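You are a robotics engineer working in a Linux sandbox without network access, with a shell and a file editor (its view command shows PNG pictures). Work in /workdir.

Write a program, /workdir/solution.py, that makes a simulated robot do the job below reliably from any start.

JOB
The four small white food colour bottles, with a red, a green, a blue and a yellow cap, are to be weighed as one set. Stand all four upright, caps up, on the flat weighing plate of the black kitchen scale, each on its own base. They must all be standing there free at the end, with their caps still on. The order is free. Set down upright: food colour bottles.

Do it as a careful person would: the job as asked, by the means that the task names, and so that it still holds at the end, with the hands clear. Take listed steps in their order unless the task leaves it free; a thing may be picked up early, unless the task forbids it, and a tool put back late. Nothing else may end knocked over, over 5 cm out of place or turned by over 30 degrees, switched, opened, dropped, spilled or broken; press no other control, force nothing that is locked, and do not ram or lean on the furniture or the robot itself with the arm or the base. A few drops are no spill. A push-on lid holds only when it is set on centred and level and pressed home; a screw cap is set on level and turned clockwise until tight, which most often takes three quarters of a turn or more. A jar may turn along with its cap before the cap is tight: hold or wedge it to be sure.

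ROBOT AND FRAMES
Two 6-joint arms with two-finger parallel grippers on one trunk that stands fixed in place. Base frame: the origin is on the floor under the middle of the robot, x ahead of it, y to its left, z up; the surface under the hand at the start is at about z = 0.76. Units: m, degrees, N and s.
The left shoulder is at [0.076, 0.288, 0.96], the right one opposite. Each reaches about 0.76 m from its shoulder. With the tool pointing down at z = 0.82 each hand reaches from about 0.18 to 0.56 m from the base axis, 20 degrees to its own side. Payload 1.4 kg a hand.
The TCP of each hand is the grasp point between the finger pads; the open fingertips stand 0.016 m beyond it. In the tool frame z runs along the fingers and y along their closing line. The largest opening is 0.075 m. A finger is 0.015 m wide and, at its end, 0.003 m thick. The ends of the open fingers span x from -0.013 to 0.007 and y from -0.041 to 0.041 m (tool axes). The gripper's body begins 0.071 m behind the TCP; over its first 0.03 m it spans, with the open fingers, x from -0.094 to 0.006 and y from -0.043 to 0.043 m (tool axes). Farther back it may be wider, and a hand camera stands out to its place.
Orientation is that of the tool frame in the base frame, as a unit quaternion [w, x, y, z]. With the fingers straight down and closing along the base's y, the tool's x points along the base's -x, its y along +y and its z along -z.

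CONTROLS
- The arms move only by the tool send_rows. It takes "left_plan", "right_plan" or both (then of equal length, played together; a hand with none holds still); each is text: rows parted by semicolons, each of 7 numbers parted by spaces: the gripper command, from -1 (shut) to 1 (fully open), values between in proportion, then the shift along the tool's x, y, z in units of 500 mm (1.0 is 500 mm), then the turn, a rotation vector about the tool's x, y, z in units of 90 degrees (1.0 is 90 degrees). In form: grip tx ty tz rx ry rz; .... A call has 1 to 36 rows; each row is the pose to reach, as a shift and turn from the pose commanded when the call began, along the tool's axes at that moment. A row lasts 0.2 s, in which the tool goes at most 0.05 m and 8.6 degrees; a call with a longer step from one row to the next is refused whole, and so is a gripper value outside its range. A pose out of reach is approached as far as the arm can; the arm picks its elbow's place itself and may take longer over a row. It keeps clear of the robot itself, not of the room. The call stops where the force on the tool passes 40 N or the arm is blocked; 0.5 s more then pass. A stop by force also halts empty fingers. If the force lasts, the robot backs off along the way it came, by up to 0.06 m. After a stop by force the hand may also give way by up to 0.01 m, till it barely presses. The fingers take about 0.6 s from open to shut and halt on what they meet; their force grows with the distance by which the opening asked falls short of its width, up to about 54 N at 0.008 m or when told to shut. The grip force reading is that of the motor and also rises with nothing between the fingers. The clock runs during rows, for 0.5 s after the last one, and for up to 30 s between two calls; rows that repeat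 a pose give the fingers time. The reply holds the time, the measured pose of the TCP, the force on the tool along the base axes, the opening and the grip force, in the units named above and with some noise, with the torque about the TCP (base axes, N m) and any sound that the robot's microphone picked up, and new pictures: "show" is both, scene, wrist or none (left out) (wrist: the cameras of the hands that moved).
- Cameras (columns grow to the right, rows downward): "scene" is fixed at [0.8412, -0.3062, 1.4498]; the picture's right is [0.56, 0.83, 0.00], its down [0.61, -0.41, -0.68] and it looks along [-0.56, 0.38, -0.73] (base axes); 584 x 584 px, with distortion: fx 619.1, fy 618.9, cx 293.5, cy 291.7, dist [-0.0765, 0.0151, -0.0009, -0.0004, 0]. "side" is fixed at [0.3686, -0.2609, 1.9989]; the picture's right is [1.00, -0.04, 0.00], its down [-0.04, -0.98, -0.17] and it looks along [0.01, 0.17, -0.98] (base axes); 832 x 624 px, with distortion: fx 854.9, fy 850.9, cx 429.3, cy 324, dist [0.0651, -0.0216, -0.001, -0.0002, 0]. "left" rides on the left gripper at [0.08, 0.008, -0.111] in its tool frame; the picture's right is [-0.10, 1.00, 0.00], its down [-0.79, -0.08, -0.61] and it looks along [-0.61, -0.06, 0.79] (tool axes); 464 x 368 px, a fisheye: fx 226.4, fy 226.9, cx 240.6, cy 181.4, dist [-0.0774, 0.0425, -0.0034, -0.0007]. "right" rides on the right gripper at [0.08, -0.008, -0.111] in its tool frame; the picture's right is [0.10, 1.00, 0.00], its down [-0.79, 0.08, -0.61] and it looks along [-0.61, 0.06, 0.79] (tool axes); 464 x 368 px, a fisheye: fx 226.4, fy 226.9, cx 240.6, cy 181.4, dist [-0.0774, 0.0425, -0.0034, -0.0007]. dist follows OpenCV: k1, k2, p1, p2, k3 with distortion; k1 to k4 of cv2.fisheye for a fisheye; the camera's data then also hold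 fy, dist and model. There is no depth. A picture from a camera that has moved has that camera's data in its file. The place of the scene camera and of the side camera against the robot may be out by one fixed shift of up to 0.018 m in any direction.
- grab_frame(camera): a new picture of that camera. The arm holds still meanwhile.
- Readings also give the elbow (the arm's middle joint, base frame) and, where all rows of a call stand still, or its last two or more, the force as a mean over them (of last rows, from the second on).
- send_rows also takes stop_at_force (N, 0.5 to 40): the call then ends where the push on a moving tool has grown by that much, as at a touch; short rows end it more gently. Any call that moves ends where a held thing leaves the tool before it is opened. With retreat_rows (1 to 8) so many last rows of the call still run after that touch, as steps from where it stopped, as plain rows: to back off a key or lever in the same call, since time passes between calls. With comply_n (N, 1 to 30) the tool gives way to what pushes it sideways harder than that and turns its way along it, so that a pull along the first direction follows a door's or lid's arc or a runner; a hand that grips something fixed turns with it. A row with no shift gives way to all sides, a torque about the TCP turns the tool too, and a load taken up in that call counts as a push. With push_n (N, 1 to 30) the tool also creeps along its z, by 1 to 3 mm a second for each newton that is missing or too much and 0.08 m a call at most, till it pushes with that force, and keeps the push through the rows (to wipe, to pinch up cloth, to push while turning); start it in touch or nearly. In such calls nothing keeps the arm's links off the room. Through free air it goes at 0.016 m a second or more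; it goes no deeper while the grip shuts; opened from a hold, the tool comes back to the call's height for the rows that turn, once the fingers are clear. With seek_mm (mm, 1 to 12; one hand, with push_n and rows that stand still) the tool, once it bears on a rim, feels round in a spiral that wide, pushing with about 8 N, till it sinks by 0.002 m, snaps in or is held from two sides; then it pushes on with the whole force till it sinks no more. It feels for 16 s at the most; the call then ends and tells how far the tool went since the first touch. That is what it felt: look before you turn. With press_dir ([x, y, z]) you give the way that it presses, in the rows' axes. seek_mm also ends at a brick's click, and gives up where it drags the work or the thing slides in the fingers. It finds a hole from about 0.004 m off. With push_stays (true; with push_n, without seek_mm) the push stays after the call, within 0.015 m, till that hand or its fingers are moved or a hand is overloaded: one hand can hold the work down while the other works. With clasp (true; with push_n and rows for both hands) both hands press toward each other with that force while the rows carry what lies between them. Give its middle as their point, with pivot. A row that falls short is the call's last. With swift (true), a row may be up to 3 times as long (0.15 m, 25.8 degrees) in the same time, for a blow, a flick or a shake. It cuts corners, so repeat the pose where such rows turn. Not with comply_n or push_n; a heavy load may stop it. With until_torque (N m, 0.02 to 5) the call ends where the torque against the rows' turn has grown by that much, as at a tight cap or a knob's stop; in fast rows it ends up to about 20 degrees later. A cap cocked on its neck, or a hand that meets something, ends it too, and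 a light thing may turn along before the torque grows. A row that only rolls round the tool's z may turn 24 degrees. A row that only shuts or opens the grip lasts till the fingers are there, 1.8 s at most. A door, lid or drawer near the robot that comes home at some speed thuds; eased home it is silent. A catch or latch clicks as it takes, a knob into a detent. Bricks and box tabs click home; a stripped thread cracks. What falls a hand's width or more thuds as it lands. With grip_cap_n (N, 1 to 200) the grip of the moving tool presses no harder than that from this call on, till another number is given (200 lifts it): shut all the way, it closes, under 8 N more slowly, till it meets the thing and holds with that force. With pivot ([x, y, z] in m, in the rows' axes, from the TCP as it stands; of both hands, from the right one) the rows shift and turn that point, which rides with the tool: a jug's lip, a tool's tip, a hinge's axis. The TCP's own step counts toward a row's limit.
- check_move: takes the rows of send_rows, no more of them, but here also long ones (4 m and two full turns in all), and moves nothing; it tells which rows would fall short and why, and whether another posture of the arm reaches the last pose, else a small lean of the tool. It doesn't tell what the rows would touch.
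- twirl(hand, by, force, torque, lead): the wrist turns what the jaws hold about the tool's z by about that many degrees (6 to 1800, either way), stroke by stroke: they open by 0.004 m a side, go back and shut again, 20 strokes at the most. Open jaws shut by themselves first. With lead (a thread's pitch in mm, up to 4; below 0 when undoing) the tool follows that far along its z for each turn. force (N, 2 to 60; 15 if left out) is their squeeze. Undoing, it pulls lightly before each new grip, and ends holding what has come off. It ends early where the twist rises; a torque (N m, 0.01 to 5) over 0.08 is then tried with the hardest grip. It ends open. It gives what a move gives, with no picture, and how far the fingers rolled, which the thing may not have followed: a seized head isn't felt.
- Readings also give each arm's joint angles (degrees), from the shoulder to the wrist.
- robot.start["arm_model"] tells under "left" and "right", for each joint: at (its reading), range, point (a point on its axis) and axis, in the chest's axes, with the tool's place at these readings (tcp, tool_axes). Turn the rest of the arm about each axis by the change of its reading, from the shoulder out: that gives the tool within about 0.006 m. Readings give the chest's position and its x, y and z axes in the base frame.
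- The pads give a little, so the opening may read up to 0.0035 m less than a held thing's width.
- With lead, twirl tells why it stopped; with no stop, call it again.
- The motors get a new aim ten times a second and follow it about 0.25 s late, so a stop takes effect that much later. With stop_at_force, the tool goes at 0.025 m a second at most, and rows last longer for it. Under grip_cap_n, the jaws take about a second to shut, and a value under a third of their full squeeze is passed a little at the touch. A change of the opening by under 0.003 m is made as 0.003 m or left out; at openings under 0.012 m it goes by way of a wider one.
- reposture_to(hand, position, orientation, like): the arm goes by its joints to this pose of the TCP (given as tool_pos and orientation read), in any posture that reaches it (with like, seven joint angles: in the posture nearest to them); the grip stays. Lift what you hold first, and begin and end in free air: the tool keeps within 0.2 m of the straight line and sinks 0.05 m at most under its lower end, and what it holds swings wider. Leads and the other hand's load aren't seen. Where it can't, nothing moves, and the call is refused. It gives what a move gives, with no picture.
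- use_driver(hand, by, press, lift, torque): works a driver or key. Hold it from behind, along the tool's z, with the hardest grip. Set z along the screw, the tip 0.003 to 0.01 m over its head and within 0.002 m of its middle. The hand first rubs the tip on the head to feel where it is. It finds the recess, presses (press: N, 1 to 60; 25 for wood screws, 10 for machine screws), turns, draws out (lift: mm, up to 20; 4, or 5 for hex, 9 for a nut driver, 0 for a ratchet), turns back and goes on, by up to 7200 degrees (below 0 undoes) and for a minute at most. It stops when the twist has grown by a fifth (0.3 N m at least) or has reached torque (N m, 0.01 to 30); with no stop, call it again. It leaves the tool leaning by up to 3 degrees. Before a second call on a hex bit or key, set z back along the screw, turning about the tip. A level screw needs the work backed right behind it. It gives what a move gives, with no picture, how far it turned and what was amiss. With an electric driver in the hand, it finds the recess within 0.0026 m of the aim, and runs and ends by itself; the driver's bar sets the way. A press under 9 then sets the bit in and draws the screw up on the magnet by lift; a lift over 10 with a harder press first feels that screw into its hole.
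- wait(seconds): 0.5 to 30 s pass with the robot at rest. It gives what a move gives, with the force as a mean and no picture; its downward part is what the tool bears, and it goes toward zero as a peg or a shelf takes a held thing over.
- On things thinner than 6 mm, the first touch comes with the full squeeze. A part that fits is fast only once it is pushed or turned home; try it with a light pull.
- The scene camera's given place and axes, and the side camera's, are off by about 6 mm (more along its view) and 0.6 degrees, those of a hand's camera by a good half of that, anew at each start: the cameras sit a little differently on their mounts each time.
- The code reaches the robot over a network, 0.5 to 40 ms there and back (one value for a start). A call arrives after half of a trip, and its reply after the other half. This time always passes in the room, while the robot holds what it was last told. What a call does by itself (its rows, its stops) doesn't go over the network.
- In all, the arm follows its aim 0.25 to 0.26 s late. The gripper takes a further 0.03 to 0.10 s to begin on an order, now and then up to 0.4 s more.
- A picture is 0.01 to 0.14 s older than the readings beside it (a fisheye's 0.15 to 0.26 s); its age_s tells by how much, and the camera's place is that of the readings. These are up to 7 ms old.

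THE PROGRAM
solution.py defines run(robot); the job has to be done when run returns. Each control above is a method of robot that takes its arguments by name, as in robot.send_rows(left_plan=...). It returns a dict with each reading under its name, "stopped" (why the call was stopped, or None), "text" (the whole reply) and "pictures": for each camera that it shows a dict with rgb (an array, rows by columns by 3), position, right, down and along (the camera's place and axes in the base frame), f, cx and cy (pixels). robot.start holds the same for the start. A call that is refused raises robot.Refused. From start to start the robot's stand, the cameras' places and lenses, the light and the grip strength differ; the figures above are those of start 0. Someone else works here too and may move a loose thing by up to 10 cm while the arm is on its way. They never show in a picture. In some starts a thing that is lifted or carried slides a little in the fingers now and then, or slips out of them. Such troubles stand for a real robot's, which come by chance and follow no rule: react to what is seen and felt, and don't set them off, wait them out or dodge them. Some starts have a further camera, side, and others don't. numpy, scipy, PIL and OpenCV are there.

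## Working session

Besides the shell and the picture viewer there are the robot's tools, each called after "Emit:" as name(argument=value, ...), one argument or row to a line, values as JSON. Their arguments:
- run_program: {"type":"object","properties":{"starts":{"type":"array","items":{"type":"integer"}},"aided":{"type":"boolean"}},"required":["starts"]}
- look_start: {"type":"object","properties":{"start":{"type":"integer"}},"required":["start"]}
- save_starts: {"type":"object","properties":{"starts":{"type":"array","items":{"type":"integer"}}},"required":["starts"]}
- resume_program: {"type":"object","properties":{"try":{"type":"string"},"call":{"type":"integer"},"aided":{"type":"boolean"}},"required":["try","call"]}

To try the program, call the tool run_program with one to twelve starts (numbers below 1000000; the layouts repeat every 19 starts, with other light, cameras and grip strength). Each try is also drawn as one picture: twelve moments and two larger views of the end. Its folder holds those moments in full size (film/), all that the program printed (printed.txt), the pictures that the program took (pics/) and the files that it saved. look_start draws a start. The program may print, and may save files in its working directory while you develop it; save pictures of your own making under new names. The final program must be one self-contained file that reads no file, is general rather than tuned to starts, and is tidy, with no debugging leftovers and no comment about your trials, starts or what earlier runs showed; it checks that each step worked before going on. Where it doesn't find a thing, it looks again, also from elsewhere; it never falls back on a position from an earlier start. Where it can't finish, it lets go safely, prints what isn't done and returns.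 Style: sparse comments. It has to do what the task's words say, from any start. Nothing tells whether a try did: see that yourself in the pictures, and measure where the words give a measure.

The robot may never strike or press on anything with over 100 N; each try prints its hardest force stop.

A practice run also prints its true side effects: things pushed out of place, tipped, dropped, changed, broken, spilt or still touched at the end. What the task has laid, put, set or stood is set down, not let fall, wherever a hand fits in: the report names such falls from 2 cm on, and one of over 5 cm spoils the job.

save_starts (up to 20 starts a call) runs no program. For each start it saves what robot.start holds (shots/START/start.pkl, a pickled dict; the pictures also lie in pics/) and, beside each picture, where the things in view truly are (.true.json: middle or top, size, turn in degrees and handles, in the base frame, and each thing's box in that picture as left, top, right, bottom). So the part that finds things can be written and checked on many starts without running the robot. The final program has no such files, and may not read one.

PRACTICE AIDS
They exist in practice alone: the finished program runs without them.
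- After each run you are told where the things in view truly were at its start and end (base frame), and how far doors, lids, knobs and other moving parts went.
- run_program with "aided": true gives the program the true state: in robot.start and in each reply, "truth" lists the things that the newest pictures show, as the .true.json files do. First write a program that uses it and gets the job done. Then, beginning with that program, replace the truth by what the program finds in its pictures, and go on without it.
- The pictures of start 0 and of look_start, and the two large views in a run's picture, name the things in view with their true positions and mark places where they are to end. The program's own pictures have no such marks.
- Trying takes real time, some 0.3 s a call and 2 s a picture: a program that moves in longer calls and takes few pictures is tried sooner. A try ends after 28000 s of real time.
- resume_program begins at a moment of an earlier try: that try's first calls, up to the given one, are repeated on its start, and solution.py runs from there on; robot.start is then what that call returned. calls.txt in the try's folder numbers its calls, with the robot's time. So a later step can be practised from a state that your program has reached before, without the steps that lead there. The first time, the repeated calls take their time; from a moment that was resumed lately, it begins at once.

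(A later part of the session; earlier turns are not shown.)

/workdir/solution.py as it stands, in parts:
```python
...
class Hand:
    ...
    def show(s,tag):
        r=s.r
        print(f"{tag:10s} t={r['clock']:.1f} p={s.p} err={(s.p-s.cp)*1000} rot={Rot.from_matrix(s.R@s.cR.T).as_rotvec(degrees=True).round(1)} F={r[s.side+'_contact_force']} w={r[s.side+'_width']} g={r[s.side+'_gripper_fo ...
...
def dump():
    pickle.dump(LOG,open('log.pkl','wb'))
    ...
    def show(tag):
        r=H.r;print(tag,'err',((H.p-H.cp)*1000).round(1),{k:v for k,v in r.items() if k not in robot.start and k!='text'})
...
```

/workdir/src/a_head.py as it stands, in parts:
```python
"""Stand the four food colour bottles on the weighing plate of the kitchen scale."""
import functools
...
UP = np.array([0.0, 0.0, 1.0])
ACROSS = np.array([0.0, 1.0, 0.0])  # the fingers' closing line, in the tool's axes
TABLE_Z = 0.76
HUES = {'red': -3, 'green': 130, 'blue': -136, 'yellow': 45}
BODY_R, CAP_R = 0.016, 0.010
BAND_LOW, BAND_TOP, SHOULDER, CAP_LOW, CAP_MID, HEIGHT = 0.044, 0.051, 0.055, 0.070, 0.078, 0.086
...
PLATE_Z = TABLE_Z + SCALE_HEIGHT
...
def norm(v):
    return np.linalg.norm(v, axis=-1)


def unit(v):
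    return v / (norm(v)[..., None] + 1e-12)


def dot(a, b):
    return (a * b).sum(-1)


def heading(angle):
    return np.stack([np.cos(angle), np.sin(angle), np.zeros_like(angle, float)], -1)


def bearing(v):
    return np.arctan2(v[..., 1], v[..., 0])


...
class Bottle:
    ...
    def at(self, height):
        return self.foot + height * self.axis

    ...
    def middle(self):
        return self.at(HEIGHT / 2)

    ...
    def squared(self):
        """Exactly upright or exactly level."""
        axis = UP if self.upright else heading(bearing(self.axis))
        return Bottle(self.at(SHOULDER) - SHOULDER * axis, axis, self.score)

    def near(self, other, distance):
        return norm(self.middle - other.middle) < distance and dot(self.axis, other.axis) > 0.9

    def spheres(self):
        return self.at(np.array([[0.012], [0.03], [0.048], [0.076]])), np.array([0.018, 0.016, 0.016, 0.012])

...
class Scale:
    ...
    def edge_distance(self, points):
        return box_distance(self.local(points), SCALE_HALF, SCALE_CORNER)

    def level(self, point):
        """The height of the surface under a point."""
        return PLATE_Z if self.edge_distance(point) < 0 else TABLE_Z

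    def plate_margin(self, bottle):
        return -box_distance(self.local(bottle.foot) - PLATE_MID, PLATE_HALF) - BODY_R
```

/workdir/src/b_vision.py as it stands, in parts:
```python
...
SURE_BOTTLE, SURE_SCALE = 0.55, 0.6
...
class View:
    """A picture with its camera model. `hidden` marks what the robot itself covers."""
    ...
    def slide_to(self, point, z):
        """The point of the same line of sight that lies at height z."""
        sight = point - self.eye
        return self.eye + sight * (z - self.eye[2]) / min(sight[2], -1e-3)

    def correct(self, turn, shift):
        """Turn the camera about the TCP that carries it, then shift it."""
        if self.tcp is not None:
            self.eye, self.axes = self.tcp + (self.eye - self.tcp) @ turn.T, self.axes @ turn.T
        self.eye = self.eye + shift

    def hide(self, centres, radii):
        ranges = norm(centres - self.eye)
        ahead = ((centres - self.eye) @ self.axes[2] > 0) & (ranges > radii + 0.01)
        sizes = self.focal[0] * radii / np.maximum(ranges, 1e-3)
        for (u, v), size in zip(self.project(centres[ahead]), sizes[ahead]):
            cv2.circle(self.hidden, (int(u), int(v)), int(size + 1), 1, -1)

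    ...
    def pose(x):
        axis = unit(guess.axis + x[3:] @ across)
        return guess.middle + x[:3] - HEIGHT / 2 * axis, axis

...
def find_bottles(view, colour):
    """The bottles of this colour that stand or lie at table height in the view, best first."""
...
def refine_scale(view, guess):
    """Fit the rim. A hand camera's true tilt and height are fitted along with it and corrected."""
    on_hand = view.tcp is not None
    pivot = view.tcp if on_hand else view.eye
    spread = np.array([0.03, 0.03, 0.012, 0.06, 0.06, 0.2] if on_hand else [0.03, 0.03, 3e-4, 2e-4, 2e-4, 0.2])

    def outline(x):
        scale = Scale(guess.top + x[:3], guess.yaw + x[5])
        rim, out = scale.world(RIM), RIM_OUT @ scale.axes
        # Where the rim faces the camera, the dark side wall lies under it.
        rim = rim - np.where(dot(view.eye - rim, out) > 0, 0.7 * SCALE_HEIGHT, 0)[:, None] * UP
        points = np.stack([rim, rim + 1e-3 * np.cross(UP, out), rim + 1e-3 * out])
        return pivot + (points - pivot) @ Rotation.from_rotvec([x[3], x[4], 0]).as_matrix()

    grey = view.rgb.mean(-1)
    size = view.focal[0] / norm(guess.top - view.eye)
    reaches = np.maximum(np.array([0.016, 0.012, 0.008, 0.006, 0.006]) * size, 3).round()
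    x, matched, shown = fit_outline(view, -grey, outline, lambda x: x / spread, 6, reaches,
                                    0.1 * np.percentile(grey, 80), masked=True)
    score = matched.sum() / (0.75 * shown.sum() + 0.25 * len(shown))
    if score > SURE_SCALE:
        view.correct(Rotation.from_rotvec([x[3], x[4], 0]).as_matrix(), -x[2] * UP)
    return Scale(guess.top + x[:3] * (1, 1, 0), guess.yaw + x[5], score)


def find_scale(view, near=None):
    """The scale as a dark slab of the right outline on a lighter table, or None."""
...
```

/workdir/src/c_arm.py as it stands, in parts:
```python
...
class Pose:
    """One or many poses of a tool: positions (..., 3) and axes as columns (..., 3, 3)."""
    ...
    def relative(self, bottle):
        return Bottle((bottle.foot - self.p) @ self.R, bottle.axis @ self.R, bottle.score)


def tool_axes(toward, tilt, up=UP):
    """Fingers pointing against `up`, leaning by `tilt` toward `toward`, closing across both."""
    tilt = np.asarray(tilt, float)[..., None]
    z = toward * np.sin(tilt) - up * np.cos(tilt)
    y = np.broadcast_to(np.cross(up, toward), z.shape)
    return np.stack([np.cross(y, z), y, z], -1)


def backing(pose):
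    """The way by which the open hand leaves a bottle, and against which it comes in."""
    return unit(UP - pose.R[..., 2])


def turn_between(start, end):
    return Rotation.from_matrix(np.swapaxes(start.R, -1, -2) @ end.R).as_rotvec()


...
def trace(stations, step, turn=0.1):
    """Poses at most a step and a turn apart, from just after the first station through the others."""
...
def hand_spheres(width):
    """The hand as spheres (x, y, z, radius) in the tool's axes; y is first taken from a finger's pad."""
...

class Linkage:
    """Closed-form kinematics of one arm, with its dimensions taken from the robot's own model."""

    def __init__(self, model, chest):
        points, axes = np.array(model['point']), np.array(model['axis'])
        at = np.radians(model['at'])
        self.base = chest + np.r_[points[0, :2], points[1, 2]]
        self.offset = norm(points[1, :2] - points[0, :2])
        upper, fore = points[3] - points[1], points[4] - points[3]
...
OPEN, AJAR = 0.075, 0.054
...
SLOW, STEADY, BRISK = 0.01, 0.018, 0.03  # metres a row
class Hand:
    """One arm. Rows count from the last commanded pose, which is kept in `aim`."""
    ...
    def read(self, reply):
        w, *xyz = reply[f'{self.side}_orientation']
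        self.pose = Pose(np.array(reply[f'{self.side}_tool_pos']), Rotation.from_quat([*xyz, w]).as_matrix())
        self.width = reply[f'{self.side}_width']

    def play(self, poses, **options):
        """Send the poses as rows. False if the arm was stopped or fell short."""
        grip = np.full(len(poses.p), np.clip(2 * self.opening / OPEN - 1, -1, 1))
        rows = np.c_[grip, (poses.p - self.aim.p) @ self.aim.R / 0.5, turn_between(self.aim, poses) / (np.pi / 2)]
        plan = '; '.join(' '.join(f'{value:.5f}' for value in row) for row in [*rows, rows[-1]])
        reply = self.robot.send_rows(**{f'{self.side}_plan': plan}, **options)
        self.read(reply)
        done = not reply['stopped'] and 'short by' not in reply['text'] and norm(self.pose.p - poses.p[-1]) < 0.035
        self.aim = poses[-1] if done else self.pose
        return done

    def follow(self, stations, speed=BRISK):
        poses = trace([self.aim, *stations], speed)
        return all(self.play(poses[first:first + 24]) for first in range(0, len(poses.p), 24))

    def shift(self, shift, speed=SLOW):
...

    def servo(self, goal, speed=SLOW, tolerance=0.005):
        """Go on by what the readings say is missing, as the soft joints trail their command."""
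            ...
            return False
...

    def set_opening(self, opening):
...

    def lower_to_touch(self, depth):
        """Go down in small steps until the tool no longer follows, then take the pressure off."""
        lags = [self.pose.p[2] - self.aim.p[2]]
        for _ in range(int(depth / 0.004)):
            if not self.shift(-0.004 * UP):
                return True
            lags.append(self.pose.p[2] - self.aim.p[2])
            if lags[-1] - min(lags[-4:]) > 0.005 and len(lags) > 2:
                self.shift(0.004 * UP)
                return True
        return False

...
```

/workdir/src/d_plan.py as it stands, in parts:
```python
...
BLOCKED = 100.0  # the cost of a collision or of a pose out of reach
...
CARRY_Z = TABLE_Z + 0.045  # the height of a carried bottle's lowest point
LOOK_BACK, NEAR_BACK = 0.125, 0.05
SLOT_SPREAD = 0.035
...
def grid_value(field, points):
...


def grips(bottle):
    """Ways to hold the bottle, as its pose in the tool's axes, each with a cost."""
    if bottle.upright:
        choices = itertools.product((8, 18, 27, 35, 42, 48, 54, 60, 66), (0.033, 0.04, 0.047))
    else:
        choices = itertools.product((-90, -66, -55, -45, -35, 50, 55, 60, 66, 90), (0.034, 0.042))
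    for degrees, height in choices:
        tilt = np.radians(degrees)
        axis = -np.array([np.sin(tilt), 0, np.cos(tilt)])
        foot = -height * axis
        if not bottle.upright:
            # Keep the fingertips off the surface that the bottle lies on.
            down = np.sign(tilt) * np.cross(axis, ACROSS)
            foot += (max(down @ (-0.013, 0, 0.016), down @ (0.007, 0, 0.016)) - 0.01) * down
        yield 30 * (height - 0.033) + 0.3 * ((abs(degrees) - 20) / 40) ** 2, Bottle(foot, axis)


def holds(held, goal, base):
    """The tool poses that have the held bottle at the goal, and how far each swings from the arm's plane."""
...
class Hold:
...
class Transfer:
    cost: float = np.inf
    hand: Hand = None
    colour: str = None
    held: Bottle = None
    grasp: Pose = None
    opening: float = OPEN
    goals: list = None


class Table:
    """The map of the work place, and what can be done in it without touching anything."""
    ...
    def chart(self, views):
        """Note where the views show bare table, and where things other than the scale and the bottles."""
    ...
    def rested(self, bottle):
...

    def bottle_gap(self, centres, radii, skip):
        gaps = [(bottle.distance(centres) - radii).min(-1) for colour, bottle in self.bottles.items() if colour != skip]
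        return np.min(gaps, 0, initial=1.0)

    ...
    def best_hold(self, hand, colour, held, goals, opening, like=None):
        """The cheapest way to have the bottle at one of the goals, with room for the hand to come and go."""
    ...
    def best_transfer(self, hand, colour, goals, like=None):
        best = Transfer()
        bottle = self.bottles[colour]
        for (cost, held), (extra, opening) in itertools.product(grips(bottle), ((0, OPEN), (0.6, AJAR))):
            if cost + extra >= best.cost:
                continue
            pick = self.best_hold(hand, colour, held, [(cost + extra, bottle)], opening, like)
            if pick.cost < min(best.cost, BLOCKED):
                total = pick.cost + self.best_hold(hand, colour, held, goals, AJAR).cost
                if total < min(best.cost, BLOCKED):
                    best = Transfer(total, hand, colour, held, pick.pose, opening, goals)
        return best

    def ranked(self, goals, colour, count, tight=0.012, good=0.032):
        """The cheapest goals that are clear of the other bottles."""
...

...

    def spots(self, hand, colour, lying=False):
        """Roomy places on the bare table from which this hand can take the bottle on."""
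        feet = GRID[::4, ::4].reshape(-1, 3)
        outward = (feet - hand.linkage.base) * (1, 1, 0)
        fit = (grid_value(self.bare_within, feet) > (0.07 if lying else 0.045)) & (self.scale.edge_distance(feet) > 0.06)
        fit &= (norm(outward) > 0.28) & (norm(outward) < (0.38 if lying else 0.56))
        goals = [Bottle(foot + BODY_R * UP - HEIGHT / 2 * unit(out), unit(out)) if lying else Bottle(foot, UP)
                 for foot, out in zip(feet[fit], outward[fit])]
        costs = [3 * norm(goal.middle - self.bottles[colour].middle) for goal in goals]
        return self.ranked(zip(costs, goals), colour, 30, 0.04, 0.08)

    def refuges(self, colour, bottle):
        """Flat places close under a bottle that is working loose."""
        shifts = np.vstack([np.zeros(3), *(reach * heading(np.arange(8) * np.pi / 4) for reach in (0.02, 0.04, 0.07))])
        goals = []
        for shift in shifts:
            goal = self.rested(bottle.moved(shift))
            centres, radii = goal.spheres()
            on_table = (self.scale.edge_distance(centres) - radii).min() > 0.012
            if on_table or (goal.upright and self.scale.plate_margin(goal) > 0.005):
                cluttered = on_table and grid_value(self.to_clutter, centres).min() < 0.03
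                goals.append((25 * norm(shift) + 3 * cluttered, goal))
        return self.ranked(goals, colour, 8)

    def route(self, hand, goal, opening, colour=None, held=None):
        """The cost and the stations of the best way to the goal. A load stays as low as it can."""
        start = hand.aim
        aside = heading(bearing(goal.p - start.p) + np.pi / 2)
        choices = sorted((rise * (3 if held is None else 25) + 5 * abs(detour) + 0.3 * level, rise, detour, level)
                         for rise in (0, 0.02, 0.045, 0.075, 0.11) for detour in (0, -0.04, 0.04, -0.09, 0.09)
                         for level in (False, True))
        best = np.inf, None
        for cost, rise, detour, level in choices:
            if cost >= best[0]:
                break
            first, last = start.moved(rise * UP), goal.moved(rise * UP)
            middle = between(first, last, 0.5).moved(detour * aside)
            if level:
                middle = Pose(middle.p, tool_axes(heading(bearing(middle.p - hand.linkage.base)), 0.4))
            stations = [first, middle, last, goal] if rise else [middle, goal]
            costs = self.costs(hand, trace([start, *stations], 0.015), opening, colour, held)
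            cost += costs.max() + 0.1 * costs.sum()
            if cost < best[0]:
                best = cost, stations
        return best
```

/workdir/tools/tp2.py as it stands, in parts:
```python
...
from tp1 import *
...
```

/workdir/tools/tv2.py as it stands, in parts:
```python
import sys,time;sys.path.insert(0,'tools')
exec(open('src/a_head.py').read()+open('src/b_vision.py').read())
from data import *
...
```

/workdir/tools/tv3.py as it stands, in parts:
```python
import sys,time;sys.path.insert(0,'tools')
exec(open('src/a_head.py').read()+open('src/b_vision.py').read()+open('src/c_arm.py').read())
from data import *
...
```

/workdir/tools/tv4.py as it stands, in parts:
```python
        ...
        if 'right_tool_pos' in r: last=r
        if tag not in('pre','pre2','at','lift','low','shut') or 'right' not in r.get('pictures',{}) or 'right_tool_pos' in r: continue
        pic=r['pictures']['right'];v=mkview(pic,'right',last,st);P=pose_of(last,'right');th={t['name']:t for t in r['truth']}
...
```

```bash
cd /workdir && python3 - <<'E'
p=open('src/d_plan.py').read()
p=p.replace("down = np.sign(tilt) * np.cross(axis, ACROSS)","down = np.sign(tilt) * np.cross(ACROSS, axis)")
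p=p.replace("(-90, -66, -55, -45, -35, 50, 55, 60, 66, 90), (0.034, 0.042))","(-90, -66, -55, -45, -35, 50, 55, 60, 66, 90, 115, 130, 142), (0.034, 0.042))")
p=p.replace("0.3 * ((abs(degrees) - 20) / 40) ** 2","0.3 * ((min(abs(degrees), 90) - 20) / 40) ** 2")
old=p[p.index("        fit &= (norm(outward) > 0.28)"):p.index("    def refuges")]
new='''        fit &= (norm(outward) > 0.3) & (norm(outward) < (0.42 if lying else 0.56))
        if lying:
            axes = heading(bearing(outward[fit])[:, None] + np.radians((-102, 102, 180)))
            goals = [Bottle(foot + BODY_R * UP - HEIGHT / 2 * axis, axis) for foot, row in zip(feet[fit], axes) for axis in row]
        else:
            goals = [Bottle(foot, UP) for foot in feet[fit]]
        costs = [3 * norm(goal.middle - self.bottles[colour].middle) for goal in goals]
        return self.ranked(zip(costs, goals), colour, 45, 0.04, 0.08)

'''
p=p.replace(old,new)
open('src/d_plan.py','w').write(p)
E
python3 tools/tp2.py
```

```text
[0.3, 0.04] r  [Lt90 1.9] [Lt90 1.9] [Lt115 1.8] [Lt115 1.8] [Lt115 1.8] [t55 0.8] [t55 1.4] [Lt-66 1.1] [t-45 1.4] [t-45 1.4] [t50 0.6] [t60 1.7] 10.9
[0.3, 0.04] l  [Lt90 1.9] [t55 1.0] [t50 0.6] [t-45 1.3] [t-45 1.3] [Lt-66 1.1] [Lt-66 1.4] [t55 0.8] [t60 1.8] [Lt130 1.5] [Lt130 1.5] [Lt90 1.9] 10.7
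[0.4, 0.05] r  [Lt115 2.1] [Lt115 2.1] [Lt115 2.1] [Lt115 2.1] [Lt115 2.1] [t50 0.6] [t-45 1.4] [t-45 1.4] [t-45 1.4] [t-45 1.4] [t50 0.6] [Lt115 2.1] 8.2
[0.4, 0.05] l  [Lt130 1.8] [Lt130 1.8] [t50 0.6] [t-45 1.4] [t-45 1.4] [t-45 1.4] [t-45 1.4] [t50 0.6] [t60 2.5] [Lt130 1.8] [Lt130 1.8] [Lt130 1.8] 13.7
[0.5, 0.03] r  [Lt115 2.4] [Lt115 2.4] [Lt115 2.4] [Lt115 3.4] [--] [t50 0.6] [t-45 1.5] [t-45 1.5] [t-45 1.6] [t-45 1.6] [--] [--] 5.5
[0.5, 0.03] l  [Lt130 2.0] [Lt130 2.0] [--] [t50 1.0] [t-45 1.4] [t-45 1.4] [t-45 1.4] [t50 0.7] [--] [Lt130 2.0] [Lt130 2.0] [Lt130 2.0] 8.8
[0.6, -0.03] r  [--] [--] [--] [--] [--] [t55 2.8] [t-45 1.8] [t-45 1.9] [t-45 1.9] [--] [--] [--] 2.7
[0.6, -0.03] l  [Lt142 2.5] [--] [--] [--] [t-45 1.8] [t-45 1.7] [t-45 2.0] [--] [--] [--] [Lt142 2.5] [Lt130 2.3] 2.6
[0.65, 0.04] r  [--] [--] [--] [--] [--] [--] [--] [--] [--] [--] [--] [--] 0.5
[0.65, 0.04] l  [Lt142 2.7] [--] [--] [--] [--] [t-45 1.9] [t-45 2.1] [--] [--] [--] [Lt142 2.7] [Lt130 2.5] 1.9
[0.47, -0.16] r  [Lt115 2.5] [Lt115 2.5] [Lt90 2.5] [Lt-90 2.5] [t50 1.0] [t-45 1.8] [t-45 1.8] [t-45 1.8] [t-35 1.6] [t50 1.0] [Lt-90 2.5] [Lt90 2.5] 12.3
[0.47, -0.16] l  [Lt142 2.2] [--] [--] [t-35 1.7] [t-35 1.7] [t-45 1.8] [t-35 2.2] [--] [--] [Lt142 2.2] [Lt130 2.1] [Lt130 2.1] 5.5
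t-90 h34 0.022 [0.006 0.006]; t-66 h34 0.0235 [0.014 0.006]; t-55 h34 0.0231 [0.018 0.006]; t-45 h34 0.0223 [0.02  0.006]; t-35 h34 0.0209 [0.022 0.006]; t50 h34 0.0266 [0.006 0.019]; t55 h34 0.0266 [0.006 0.018]; t60 h34 0.0264 [0.006 0.016]; t66 h34 0.0259 [0.006 0.014]; t90 h34 0.022 [0.006 0.006]; t115 h34 0.0235 [0.015 0.006]; t130 h34 0.0228 [0.019 0.006]; t142 h34 0.0214 [0.022 0.006]; 
```

```bash
cd /workdir && cat > src/e_job.py <<'E'
# ---------------------------------------------------------------- the job

ROUNDS = 24
EMPTY, FULL_GRIP = 0.008, (0.026, 0.038)  # finger openings: on nothing, and on a bottle's body
SEARCH_PLACES = np.array([(x, y, TABLE_Z) for y in (0, -0.3, 0.3) for x in (0.55, 0.3)])


@dataclass
class Load:
    """A bottle in the fingers, in the tool's axes: as gripped, as the camera saw it then, and as it is now."""
    colour: str
    gripped: Bottle
    first_seen: Bottle
    held: Bottle
    loose: bool = False


def watch_pose(hand, point, height=0.2):
    """A pose from which the hand's camera overlooks the point."""
    base = hand.linkage.base
    outward = (point - base) * (1, 1, 0)
    radius = np.clip(norm(outward) - 0.1, 0.21, 0.41)
    return Pose(np.r_[base[:2], TABLE_Z + height] + radius * unit(outward), tool_axes(unit(outward), 0.05))


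def rest_pose(hand):
    return Pose(hand.linkage.base + (0.18, 0.04 * np.sign(hand.linkage.base[1]), 0.06), tool_axes(heading(0.0), 0.45))


def look_pose(hand, grasp):
    return grasp.moved(LOOK_BACK * backing(grasp) + hand.offset)


def alike(first, second, distance, turn):
    return norm(first.p - second.p) < distance and norm(turn_between(first, second)) < turn


class Job:
    def __init__(self, robot):
        self.robot = robot
        self.hands = [Hand(robot, side) for side in ('left', 'right')]
        self.main = self.hands[1]
        self.table = Table(self.hands)
        self.fixed = [camera for camera in ('scene', 'side') if camera in robot.start['pictures']]
        self.shifts = {}  # what brings a fixed camera into the main hand's frame
        self.seen = set()
        self.placed = set()
        self.searches, self.clearings = 3, 3

    # ------------------------------------------------------------ looking

    def view(self, camera):
        picture = self.robot.grab_frame(camera=camera)['pictures'][camera]
        tcp = next((hand.pose.p for hand in self.hands if hand.side == camera), None)
        view = View(picture, self.shifts.get(camera, 0.0), tcp)
        for hand in self.hands:
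            centres, radii = hand.spheres()
            if hand.side == camera:
                view.hide(centres[:GRIPPER_SPHERES], radii[:GRIPPER_SPHERES] + 0.004)
            else:
                view.hide(centres, radii + 0.02)
        return view

    def nearest_hand(self, point):
        return min(self.hands, key=lambda hand: norm(point - hand.linkage.base))

    def viewpoints(self, places):
        """Take a hand's camera over each place in turn."""
        for place in places:
            hand = self.nearest_hand(place)
            self.travel(hand, watch_pose(hand, place))
            yield self.view(hand.side)

    def locate_scale(self):
        for hand in self.hands:
            self.park(hand)
        for view in itertools.chain(map(self.view, self.fixed), self.viewpoints(SEARCH_PLACES)):
            self.table.scale = find_scale(view)
            if self.table.scale is not None:
                self.main = self.nearest_hand(self.table.scale.top)
                return True
        return False

    def spot_bottles(self, view, sightings):
        for colour in HUES.keys() - {hand.load.colour for hand in self.hands if hand.load}:
            for found in find_bottles(view, colour):
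                bottle = self.table.in_sight(view, found)
                if view.tcp is not None:
                    bottle.score -= 0.1 + 2 * max(norm((bottle.middle - view.tcp)[:2]) - 0.25, 0)
                if bottle.score > (sightings[colour].score if colour in sightings else SURE_BOTTLE):
                    sightings[colour] = bottle

    def survey(self, hand_view=None, calibrate=False):
        """Bring the map up to date. With `calibrate`, the scale is known and corrects the cameras."""
        table, sightings = self.table, {}
        views = [hand_view] if hand_view else []
        for view in views:
            self.spot_bottles(view, sightings)
        for camera in self.fixed:
            view = self.view(camera)
            scale = find_scale(view, table.scale)
            if scale and calibrate:
                self.shifts[camera] = self.shifts.get(camera, 0.0) + table.scale.top - scale.top
                view.eye += table.scale.top - scale.top
            elif scale and not scale.near(table.scale, 0.012 if camera in self.shifts else 0.045):
                table.scale = scale
            self.spot_bottles(view, sightings)
            views.append(view)
            sure = sum(bottle.score > 0.7 for bottle in sightings.values())
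            if scale and sure + sum(hand.load is not None for hand in self.hands) == len(HUES):
                break
        table.bottles.update(sightings)
        self.seen.update(sightings)
        return views

    def take_stock(self):
        """Look down on the scale with the main hand, and hunt for any bottle that doesn't show."""
        hand, table = self.main, self.table
        for height in (0.2, 0.25):
            self.travel(hand, watch_pose(hand, table.scale.top, height))
            view = self.view(hand.side)
            scale = find_scale(view, table.scale)
            if scale:
                table.scale = scale
                break
        self.seen = set()
        table.chart(self.survey(view, calibrate=scale is not None))
        missing = HUES.keys() - self.seen
        if missing:
            places = [table.bottles[colour].middle for colour in missing if colour in table.bottles]
            if self.searches:
                self.searches -= 1
                places += [*SEARCH_PLACES]
            for view in self.viewpoints(places):
                self.survey(view)
                if self.seen == HUES.keys():
                    break
        table.bottles = {colour: table.bottles[colour] for colour in HUES if colour in self.seen}

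    def sight(self, hand, colour, within):
        """Find a bottle from close by, in the frame of the hand's own readings."""
        table = self.table
        known = table.bottles[colour]
        for found in find_bottles(self.view(hand.side), colour):
            bottle = found.squared()
            if bottle.score > SURE_BOTTLE and norm(bottle.middle - hand.offset - known.middle) < within:
                if bottle.near(known, 0.045):
                    hand.offset = bottle.middle - known.middle
                table.bottles[colour] = table.rested(bottle.moved(-hand.offset))
                hand.offset = bottle.middle - table.bottles[colour].middle
                return True
        return False

    # ------------------------------------------------------------ moving

    def go(self, hand, goal, opening):
        hand.opening = opening
        for _ in range(2):
            if alike(hand.aim, goal, 0.003, 0.02) or hand.follow(self.table.route(hand, goal, opening)):
                return True
            hand.shift(0.03 * UP)
        return False

    def park(self, hand):
        self.go(hand, rest_pose(hand), OPEN)

    def travel(self, hand, goal, opening=OPEN):
        for other in self.hands:
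            if other is not hand:
                self.park(other)
        return self.go(hand, goal, opening)

    def withdraw(self, hand):
        way = backing(hand.pose)
        if not hand.shift(0.06 * way):
            hand.shift(0.04 * UP)
        hand.shift(0.04 * way + 0.03 * UP, BRISK)

    # ------------------------------------------------------------ picking up

    def approach(self, transfer):
        """Come to a look from close by, following the bottle if it isn't where it was."""
        hand, colour = transfer.hand, transfer.colour
        for _ in range(4):
            if not self.travel(hand, look_pose(hand, transfer.grasp), transfer.opening):
                return None
            self.survey()
            sighted = self.sight(hand, colour, 0.16)
            transfer = self.table.best_transfer(hand, colour, transfer.goals, like=transfer.grasp)
            if transfer.cost >= BLOCKED:
                return None
            if alike(hand.pose, look_pose(hand, transfer.grasp), 0.04, 0.2):
                return transfer if sighted else None
        return None

    def pick(self, transfer):
        hand, colour, grasp = transfer.hand, transfer.colour, transfer.grasp
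        way = backing(grasp)
        hand.opening = transfer.opening
        stations = [grasp.moved(distance * way + hand.offset) for distance in (0.8 * LOOK_BACK, NEAR_BACK)]
        if hand.follow(stations, STEADY) and self.sight(hand, colour, 0.022):
            bottle = self.table.bottles[colour].moved(hand.offset)
            poses = holds(transfer.held, bottle, hand.linkage.base)[0]
            closest = poses[norm(turn_between(grasp, poses)).argmin()]
            if alike(closest, grasp, 0.06, 0.3) and hand.servo(closest):
                self.placed.discard(colour)
                hand.set_opening(0.0)
                if FULL_GRIP[0] < hand.width < FULL_GRIP[1]:
                    held = hand.pose.relative(bottle).centred()
                    seen = find_held(self.view(hand.side), colour, hand.pose, held)
                    hand.load = Load(colour, held, seen if seen.score > 0.4 and seen.near(held, 0.016) else held, held)
                    return True
                hand.set_opening(transfer.opening)
        self.withdraw(hand)
        return False

    # ------------------------------------------------------------ carrying and setting down

    def load_is_firm(self, hand):
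        """Check the grip by its width and in the picture. False if the bottle has shifted or gone."""
        load = hand.load
        if hand.width < EMPTY:
            hand.load = None
            return False
        seen = find_held(self.view(hand.side), load.colour, hand.pose, load.first_seen)
        on_body = hand.width > FULL_GRIP[0]
        held = load.held
        if seen.score > 0.4:
            turn = np.cross(load.first_seen.axis, seen.axis) * ACROSS
            axis = Rotation.from_rotvec(turn * (norm(turn) > 0.15)).apply(load.gripped.axis)
            band = load.gripped.at(BAND_TOP) + seen.at(BAND_TOP) - load.first_seen.at(BAND_TOP)
            held = Bottle(band - BAND_TOP * axis, axis).centred()
        elif not on_body:
            held = Bottle(-CAP_MID * held.axis, held.axis)
        firm = held.near(load.held, 0.006) and dot(held.axis, load.held.axis) > 0.99
        if not firm:
            load.held = held
        load.loose = not on_body or -dot(held.foot, held.axis) > SHOULDER or not held.near(load.gripped, 0.02)
        return firm

    def choose_hold(self, hand, goals):
        """Where to set the load down: at one of the goals, or else on the nearest flat place."""
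        table, load = self.table, hand.load
        hold = Hold()
        if goals and not load.loose:
            hold = table.best_hold(hand, load.colour, load.held, goals(), AJAR, hand.pose)
        if hold.cost >= BLOCKED:
            refuges = table.refuges(load.colour, hand.pose.carry(load.held).moved(-hand.offset))
            hold = table.best_hold(hand, load.colour, load.held, refuges, AJAR, hand.pose)
        return hold if hold.cost < BLOCKED else None

    def carry(self, hand, hold):
        """Bring the load over its goal. False if the grip or the scene has changed on the way."""
        table, load = self.table, hand.load
        if norm((hold.pose.p + hand.offset - hand.pose.p)[:2]) < 0.012 and load.loose:
            return hand.servo(hold.pose.moved(hand.offset + HOVER * UP))
        hand.offset = hand.offset * UP
        hover = hold.pose.moved(hand.offset + (CARRY_Z - hold.goal.lowest) * UP)
        path = trace([hand.aim, *table.route(hand, hover, hand.width, load.colour, load.held)], STEADY)
        for leg in np.array_split(np.arange(len(path.p)), len(path.p) // 9 + 1):
            moved = hand.play(path[leg])
            if not (self.load_is_firm(hand) and moved):
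                return False
        scale = table.scale
        if not load.loose:
            self.survey()
        free = table.scale is scale and table.bottle_gap(*hold.goal.spheres(), load.colour) > 0.005
        return free and hand.servo(hover)

    def set_down(self, hand, height):
        """Lower the load from about that height until it stands, let go and draw back."""
        hand.shift(-max(height - 0.012, 0.01) * UP)
        touched = hand.lower_to_touch(0.05)
        load, hand.load = hand.load, None
        self.table.bottles[load.colour] = self.table.rested(hand.pose.carry(load.held).moved(-hand.offset))
        if touched and hand.width > EMPTY:
            self.placed.add(load.colour)
        hand.set_opening(AJAR)
        self.withdraw(hand)

    def deliver(self, hand, goals=None):
        colour = hand.load.colour
        for attempt in range(8):
            hold = self.choose_hold(hand, goals if attempt < 6 else None)
            if hold is None:
                break
            if self.carry(hand, hold) and hand.width > EMPTY:
                return self.set_down(hand, hand.pose.p[2] - hold.pose.p[2] - hand.offset[2])
            if hand.load is None or hand.width < EMPTY:
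                return self.recover(hand, colour)
        bottle = hand.pose.carry(hand.load.held).moved(-hand.offset)
        self.set_down(hand, bottle.lowest - self.table.scale.level(bottle.middle))

    def recover(self, hand, colour):
        """Leave a bottle that has slipped out straight upward, before the fingers open."""
        hand.load = None
        self.table.bottles[colour] = self.table.rested(Bottle(hand.pose.p - hand.offset, UP))
        hand.shift(0.08 * UP)

    def transfer(self, transfer):
        transfer = self.approach(transfer)
        if transfer and self.pick(transfer):
            hand, colour = transfer.hand, transfer.colour
            bottle = self.table.bottles[colour]
            hand.servo(hand.pose.moved((CARRY_Z - bottle.lowest) * UP), tolerance=0.008)
            self.load_is_firm(hand)
            if hand.load is None:
                self.recover(hand, colour)
            else:
                self.deliver(hand, transfer.goals)

    # ------------------------------------------------------------ deciding

    def stands(self, colour):
        bottle = self.table.bottles.get(colour)
        return bottle is not None and bottle.upright and self.table.scale.plate_margin(bottle) > 0

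    def pending(self):
        return [colour for colour in self.table.bottles if not (self.stands(colour) and colour in self.placed)]

    def options(self, colour):
        """Ways to get a bottle on, with their handicaps: to the plate, or first to a handier place."""
        table, main = self.table, self.main
        bottle = table.bottles[colour]
        if bottle.upright:
            yield 0, main, functools.partial(table.slots, main, colour)
        if not (bottle.upright and (self.stands(colour) or table.handy(main, bottle.foot))):
            for hand in self.hands:
                yield 3 + 0.3 * (hand is not main), hand, functools.partial(table.spots, main, colour)
        if not bottle.upright:
            for hand in self.hands:
                yield 5.5, hand, functools.partial(table.spots, main, colour, lying=True)

    def plan(self, colour):
        best = Transfer()
        for handicap, hand, goals in self.options(colour):
            if handicap < best.cost:
                transfer = self.table.best_transfer(hand, colour, goals)
                transfer.cost += handicap
                best = min(best, transfer, key=lambda each: each.cost)
        return best

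    def make_room(self, colour):
        """A transfer that takes the nearest neighbour of a hemmed-in bottle out of the way."""
        bottles = self.table.bottles
        gaps = {other: norm(bottles[other].middle - bottles[colour].middle) for other in bottles if other != colour}
        for other in sorted(gaps, key=gaps.get):
            if gaps[other] < 0.12 and bottles[other].upright and self.clearings and not self.stands(colour):
                transfer = self.table.best_transfer(self.main, other, functools.partial(self.table.spots, self.main, other))
                if transfer.cost < BLOCKED:
                    self.clearings -= 1
                    return transfer
        return None

    def next_transfer(self):
        """Fallen bottles come first, then those on the scale, then the rest from the farthest on."""
        def urgency(colour):
            bottle = self.table.bottles[colour]
            return bottle.upright, self.table.scale.edge_distance(bottle.foot) > 0, -bottle.foot[0]

        best = Transfer()
        for colour in sorted(self.pending(), key=urgency):
            transfer = self.plan(colour)
            if transfer.cost < 10:
                return transfer
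            if not self.table.bottles[colour].upright and (clearing := self.make_room(colour)):
                return clearing
            best = min(best, transfer, key=lambda each: each.cost)
        if best.cost < BLOCKED:
            return best
        return next(filter(None, map(self.make_room, self.pending())), None)

    def work(self):
        if not self.locate_scale():
            return
        self.take_stock()
        for _ in range(ROUNDS):
            transfer = self.next_transfer()
            if transfer is None:
                self.park(self.main)
                self.survey()
                transfer = self.next_transfer()
                if transfer is None:
                    return
            self.transfer(transfer)
            self.take_stock()

    def finish(self):
        for hand in self.hands:
            if hand.load:
                self.deliver(hand)
            self.park(hand)


def run(robot):
    job = Job(robot)
    for step in (job.work, job.finish):
        try:
            step()
        except robot.Refused as refusal:
            print(f'A move was refused: {refusal}')
    undone = [colour for colour in HUES if not job.stands(colour)]
    if job.table.scale is None:
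        print('Not done: the kitchen scale was not found.')
    elif undone:
        print(f'Not done: not standing on the weighing plate: {", ".join(undone)}.')
    else:
        print('Done: all four bottles stand on the weighing plate.')
E
python3 - <<'E'
h=open('src/a_head.py').read()
h=h.replace('''    def near(self, other, distance):
        return norm(self.middle''','''    def centred(self):
        """In the tool's axes: as the closed fingers hold it, midway between them."""
        return Bottle(self.at(BAND_LOW) * (1 - ACROSS) - BAND_LOW * self.axis * (1 - ACROSS), unit(self.axis * (1 - ACROSS)))

    def near(self, other, distance):
        return norm(self.middle''')
h=h.replace("return Bottle(self.at(BAND_LOW) * (1 - ACROSS) - BAND_LOW * self.axis * (1 - ACROSS), unit(self.axis * (1 - ACROSS)))","return Bottle(self.foot * (1 - ACROSS), unit(self.axis * (1 - ACROSS)))")
h=h.replace('''    def level(self, point):''','''    def near(self, other, distance):
        return norm(self.top - other.top) < distance and np.cos(self.yaw - other.yaw) > 0.99

    def level(self, point):''')
open('src/a_head.py','w').write(h)
v=open('src/b_vision.py').read()
old=v[v.index('    def correct(self'):v.index('    def hide(')]
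v=v.replace(old,'')
v=v.replace('''    if score > SURE_SCALE:
        view.correct(Rotation.from_rotvec([x[3], x[4], 0]).as_matrix(), -x[2] * UP)
''','''    if on_hand and score > SURE_SCALE:
        turn = Rotation.from_rotvec([x[3], x[4], 0])
        view.eye, view.axes = pivot + turn.apply(view.eye - pivot) - x[2] * UP, turn.apply(view.axes)
''')
open('src/b_vision.py','w').write(v)
a=open('src/c_arm.py').read()
a=a.replace('''class Linkage:''','''GRIPPER_SPHERES = len(hand_spheres(0.0)) - 8  # all but those of the camera and its stalk


class Linkage:''')
open('src/c_arm.py','w').write(a)
p=open('src/d_plan.py').read()
p=p.replace("LOOK_BACK, NEAR_BACK = 0.125, 0.05","LOOK_BACK, NEAR_BACK, HOVER = 0.125, 0.05, 0.025")
p=p.replace("    goals: list = None","    goals: object = None  # a function that lists (cost, place) from the map as it then is")
p=p.replace('''    def bottle_gap(self''','''    def in_sight(self, view, bottle):
        """Move a bottle along the view's line of sight until it rests on the scale or on the table."""
        bottle = bottle.squared()
        mark = bottle.at(SHOULDER)
        for level in (PLATE_Z, TABLE_Z):
            seated = bottle.moved(view.slide_to(mark, level + mark[2] - bottle.lowest) - mark)
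            if self.scale.edge_distance(seated.middle) < -0.008:
                break
        return self.rested(seated)

    def bottle_gap(self''')
p=p.replace('''        bottle = self.bottles[colour]
        for (cost, held)''','''        bottle, places = self.bottles[colour], goals()
        for (cost, held)''').replace("total = pick.cost + self.best_hold(hand, colour, held, goals, AJAR).cost","total = pick.cost + self.best_hold(hand, colour, held, places, AJAR).cost")
p=p.replace('''    def spots(self''','''    @staticmethod
    def handy(hand, points, farthest=0.56):
        distance = norm((points - hand.linkage.base)[..., :2])
        return (distance > 0.3) & (distance < farthest)

    def spots(self''')
p=p.replace('''        outward = (feet - hand.linkage.base) * (1, 1, 0)
        fit = (grid_value(self.bare_within, feet) > (0.07 if lying else 0.045)) & (self.scale.edge_distance(feet) > 0.06)
        fit &= (norm(outward) > 0.3) & (norm(outward) < (0.42 if lying else 0.56))
        if lying:
            axes = heading(bearing(outward[fit])[:, None] + np.radians((-102, 102, 180)))
            goals = [Bottle(foot + BODY_R * UP - HEIGHT / 2 * axis, axis) for foot, row in zip(feet[fit], axes) for axis in row]
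        else:
            goals = [Bottle(foot, UP) for foot in feet[fit]]
''','''        room, farthest = (0.07, 0.42) if lying else (0.045, 0.54)
        feet = feet[(grid_value(self.bare_within, feet) > room) & (self.scale.edge_distance(feet) > room + 0.015)
                    & self.handy(hand, feet, farthest)]
        if lying:
            goals = [Bottle(foot + BODY_R * UP - HEIGHT / 2 * axis, axis) for foot in feet
                     for axis in heading(bearing(foot - hand.linkage.base) + np.radians((-102, 102, 180)))]
        else:
            goals = [Bottle(foot, UP) for foot in feet]
''')
p=p.replace('"""The cost and the stations of the best way to the goal. A load stays as low as it can."""','"""The stations of the best way to the goal. A load stays as low as it can."""')
p=p.replace('''                best = cost, stations
        return best
''','''                best = cost, stations
        return best[1]
''')
open('src/d_plan.py','w').write(p)
E
cat > tools/tail.py <<'E'


# ======== DEBUG TAIL
import pickle, time
np.set_printoptions(precision=1, suppress=True, linewidth=250)
_LOG, _OUT, _T, _S = [], [], {}, {'n': 0, 'clock': 0.0}
def _say(*a): _OUT.append(f"{_S['n']:3d} {_S['clock']:5.1f} " + ' '.join(str(x) for x in a))
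def _mm(v): return np.round(np.asarray(v) * 1000).astype(int)
def _tb(c): return _T.get(c + ' food colour bottle')
def _bs(b): return f"{_mm(b.at(.041))}{'' if b.upright else 'L%d' % np.degrees(bearing(b.axis))}"
class _Tap:
    def __init__(s, robot): s.r = robot; s.start = robot.start; s.Refused = robot.Refused; s.note('start', {}, robot.start)
    def note(s, name, kw, r):
        _S['clock'] = r.get('clock', _S['clock'])
        _LOG.append((_S['n'], name, kw, {**r, 'pictures': {k: {a: b for a, b in p.items() if a != 'rgb'} for k, p in r.get('pictures', {}).items()}}))
        held = [h.load.colour for h in _S['job'].hands if h.load] if 'job' in _S else []
        for t in r.get('truth', []):
            if 'centre' not in t or t['name'] == 'lid': continue
            v = np.r_[t['centre'], t.get('tilt', 0) / 1000]; n = t['name']
            if n in _T and np.abs(v - _T[n]).max() > 0.006 and n.split()[0] not in held: _say('  !! MOVED', n.split()[0:2], _mm(_T[n]), '->', _mm(v))
            _T[n] = v
        if r.get('stopped') or 'short by' in r.get('text', ''): _say('  !! STOP', r.get('stopped'), [l for l in r['text'].split('\n') if 'short by' in l])
    def __getattr__(s, name):
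        def call(**kw):
            r = getattr(s.r, name)(**kw); _S['n'] += 1; s.note(name, kw, r); return r
        return call
def _wrap(cls, name, after):
    f = getattr(cls, name)
    def g(self, *a, **k):
        t0 = time.process_time(); r = f(self, *a, **k); _S['dt'] = time.process_time() - t0
        try: after(self, r, *a, **k)
        except Exception as e: _say('dbg error', name, repr(e))
        return r
    setattr(cls, name, g)
def _err(c, b): return _mm(b.at(.041) - _tb(c)[:3]) if _tb(c) is not None else _mm(b.at(.041))
def _stock(j, r, *a, **k):
    t = j.table; sc = _T.get('kitchen scale', np.zeros(4))
    _say('stock scale', _mm(t.scale.top - sc[:3])[:2], f'{np.degrees(t.scale.yaw):.0f} s{t.scale.score:.2f}', {c: _mm(s)[:2].tolist() for c, s in j.shifts.items()},
         ' '.join(f"{c[0]}{_err(c, b)[:2]}{'' if b.upright else 'L'}s{b.score:.2f}" + (f'm{t.scale.plate_margin(b)*1000:.0f}' if t.scale.plate_margin(b) > -.04 else '') for c, b in t.bottles.items()))
def _desc(h): return f't{np.degrees(np.arctan2(-h.axis[0], -h.axis[2])):.0f} h{-h.foot @ h.axis * 1000:.0f}'
def _tr(j, r, *a, **k): _say('plan', r and f"{r.colour} {r.hand.side} {r.cost:.2f} {_desc(r.held)} w{r.opening} {r.goals.func.__name__}{r.goals.keywords or ''} {_bs(j.table.bottles[r.colour])}", f"{_S['dt']:.1f}s")
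def _sight(j, r, h, c, w): _say(' sight', r, c, 'offset', _mm(h.offset), 'err', _err(c, j.table.bottles[c].moved(h.offset)), _bs(j.table.bottles[c]), f's{j.table.bottles[c].score:.2f}')
def _inhand(h):
    l = h.load
    return f"{_desc(l.held)} err{_err(l.colour, h.pose.carry(l.held))} true z/tilt {_mm(_tb(l.colour)[2:]) if _tb(l.colour) is not None else ''} w{h.width} loose={l.loose} fit{_S.get('fit')}" if l else f'none w{h.width}'
_fh = find_held
def find_held(*a):
    r = _fh(*a); _S['fit'] = f'({_desc(r)} y{r.middle[1]*1000:.0f} s{r.score:.2f})'; return r
_wrap(Job, 'take_stock', _stock); _wrap(Job, 'next_transfer', _tr); _wrap(Job, 'approach', _tr); _wrap(Job, 'sight', _sight)
_wrap(Job, 'pick', lambda j, r, t: _say(' pick', r, _inhand(t.hand)))
_wrap(Job, 'load_is_firm', lambda j, r, h: _say(' firm', r, _inhand(h)))
_wrap(Job, 'choose_hold', lambda j, r, h, g: _say(' hold', r and f'{r.cost:.2f} {_bs(r.goal)}'))
_wrap(Table, 'route', lambda t, r, h, g, o, c=None, held=None: (len(r) > 2 or norm(r[0].p - (h.aim.p + g.p) / 2) > .01) and _say(' route', [_mm(s.p).tolist() for s in [h.aim] + r]))
def _touch(h, r, d):
    z = [(x[3][h.side + '_tool_pos'][2]) for x in _LOG[-12:] if h.side + '_tool_pos' in x[3]][-8:]
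    _say(' touch', r, 'dz', np.diff(z) * 1000, _inhand(h))
_wrap(Hand, 'lower_to_touch', _touch)
def _sd(j, r, h, z):
    sc = _T.get('kitchen scale')
    if sc is not None: _say(' down', {c[0]: _mm(_tb(c) - sc - [.018, 0, 0, 0])[[0, 1, 3]].tolist() for c in j.placed if _tb(c) is not None})
_wrap(Job, 'set_down', _sd)
_init = Job.__init__
def _i(self, robot): _init(self, robot); _S['job'] = self
Job.__init__ = _i
_run = run
def run(robot):
    try:
        tap = _Tap(robot)
        if 'prelude' in globals(): prelude(tap)
        _run(tap)
    finally:
        open('debug.txt', 'w').write('\n'.join(_OUT) + '\n'); pickle.dump(_LOG, open('log.pkl', 'wb'))
E
cat > build.sh <<'E'
#!/bin/bash
# usage: build.sh [extra tail files]
cd /workdir; cat src/a_head.py src/b_vision.py src/c_arm.py src/d_plan.py src/e_job.py "$@" > solution.py; python3 -c "exec(open('solution.py').read())" && wc -l solution.py
E
chmod +x build.sh; ./build.sh tools/tail.py; python3 -m pyflakes solution.py 2>&1 | head
```

```text
1372 solution.py
python3.13: No module named pyflakes
```

Emit:
run_program(
  starts=[0],
  aided=true,
)

```text
start 0: the program ran to its end; ended at 293 s after 270 calls; force stops 0; side effects: none; picture: runs/007_start0/film.png
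truly, at the start (base frame, m): red food colour bottle middle [0.36, 0.04, 0.801], turned -90.0 degrees; kitchen scale pan top [0.468, -0.16, 0.778], turned -90.0 degrees; green food colour bottle middle [0.49, 0.08, 0.801], turned -90.0 degrees; blue food colour bottle middle [0.63, 0.04, 0.801], turned -90.0 degrees; yellow food colour bottle middle [0.63, -0.07, 0.801], turned -90.0 degrees; lid middle [0.36, 0.04, 0.838], turned -90.0 degrees; lid middle [0.49, 0.08, 0.838], turned -90.0 degrees; kitchen scale tare button middle [0.364, -0.215, 0.779], slid to -0.0 (shut 0.0, open 0.002); kitchen scale middle [0.45, -0.16, 0.769], turned -90.0 degrees; lid middle [0.63, 0.04, 0.838], turned -90.0 degrees; lid middle [0.63, -0.07, 0.838], turned -90.0 degrees
truly, at the end (base frame, m): red food colour bottle middle [0.453, -0.133, 0.819], turned -111.0 degrees; kitchen scale pan top [0.468, -0.16, 0.778], turned -90.0 degrees; green food colour bottle middle [0.516, -0.135, 0.819], turned -118.0 degrees; blue food colour bottle middle [0.452, -0.202, 0.819], turned -93.0 degrees; yellow food colour bottle middle [0.512, -0.209, 0.819], turned -95.0 degrees; kitchen scale tare button middle [0.364, -0.215, 0.779], slid to -0.0 (shut 0.0, open 0.002); lid middle [0.452, -0.202, 0.856], turned -93.0 degrees; lid middle [0.453, -0.133, 0.856], turned -111.0 degrees; lid middle [0.512, -0.209, 0.856], turned -95.0 degrees; kitchen scale middle [0.45, -0.16, 0.769], turned -90.0 degrees; lid middle [0.516, -0.135, 0.856], turned -118.0 degrees
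truly, parts that move: kitchen scale tare button slides from 0 (shut) to 2 (open) mm: -0 at the start, -0 to -0 on the way, -0 at the end; dial turns from 0 (shut) to 355 (open) degrees: 0 at the start, 0 to 0 on the way, 0 at the end; white mixer planetary hub turns from 0 (shut) to 360 (open) degrees: -0 at the start, -0 to -0 on the way, -0 at the end; white mixer whisk turns from 0 (shut) to 360 (open) degrees: 0 at the start, 0 to 0 on the way, 0 at the end
Done: all four bottles stand on the weighing plate.
```

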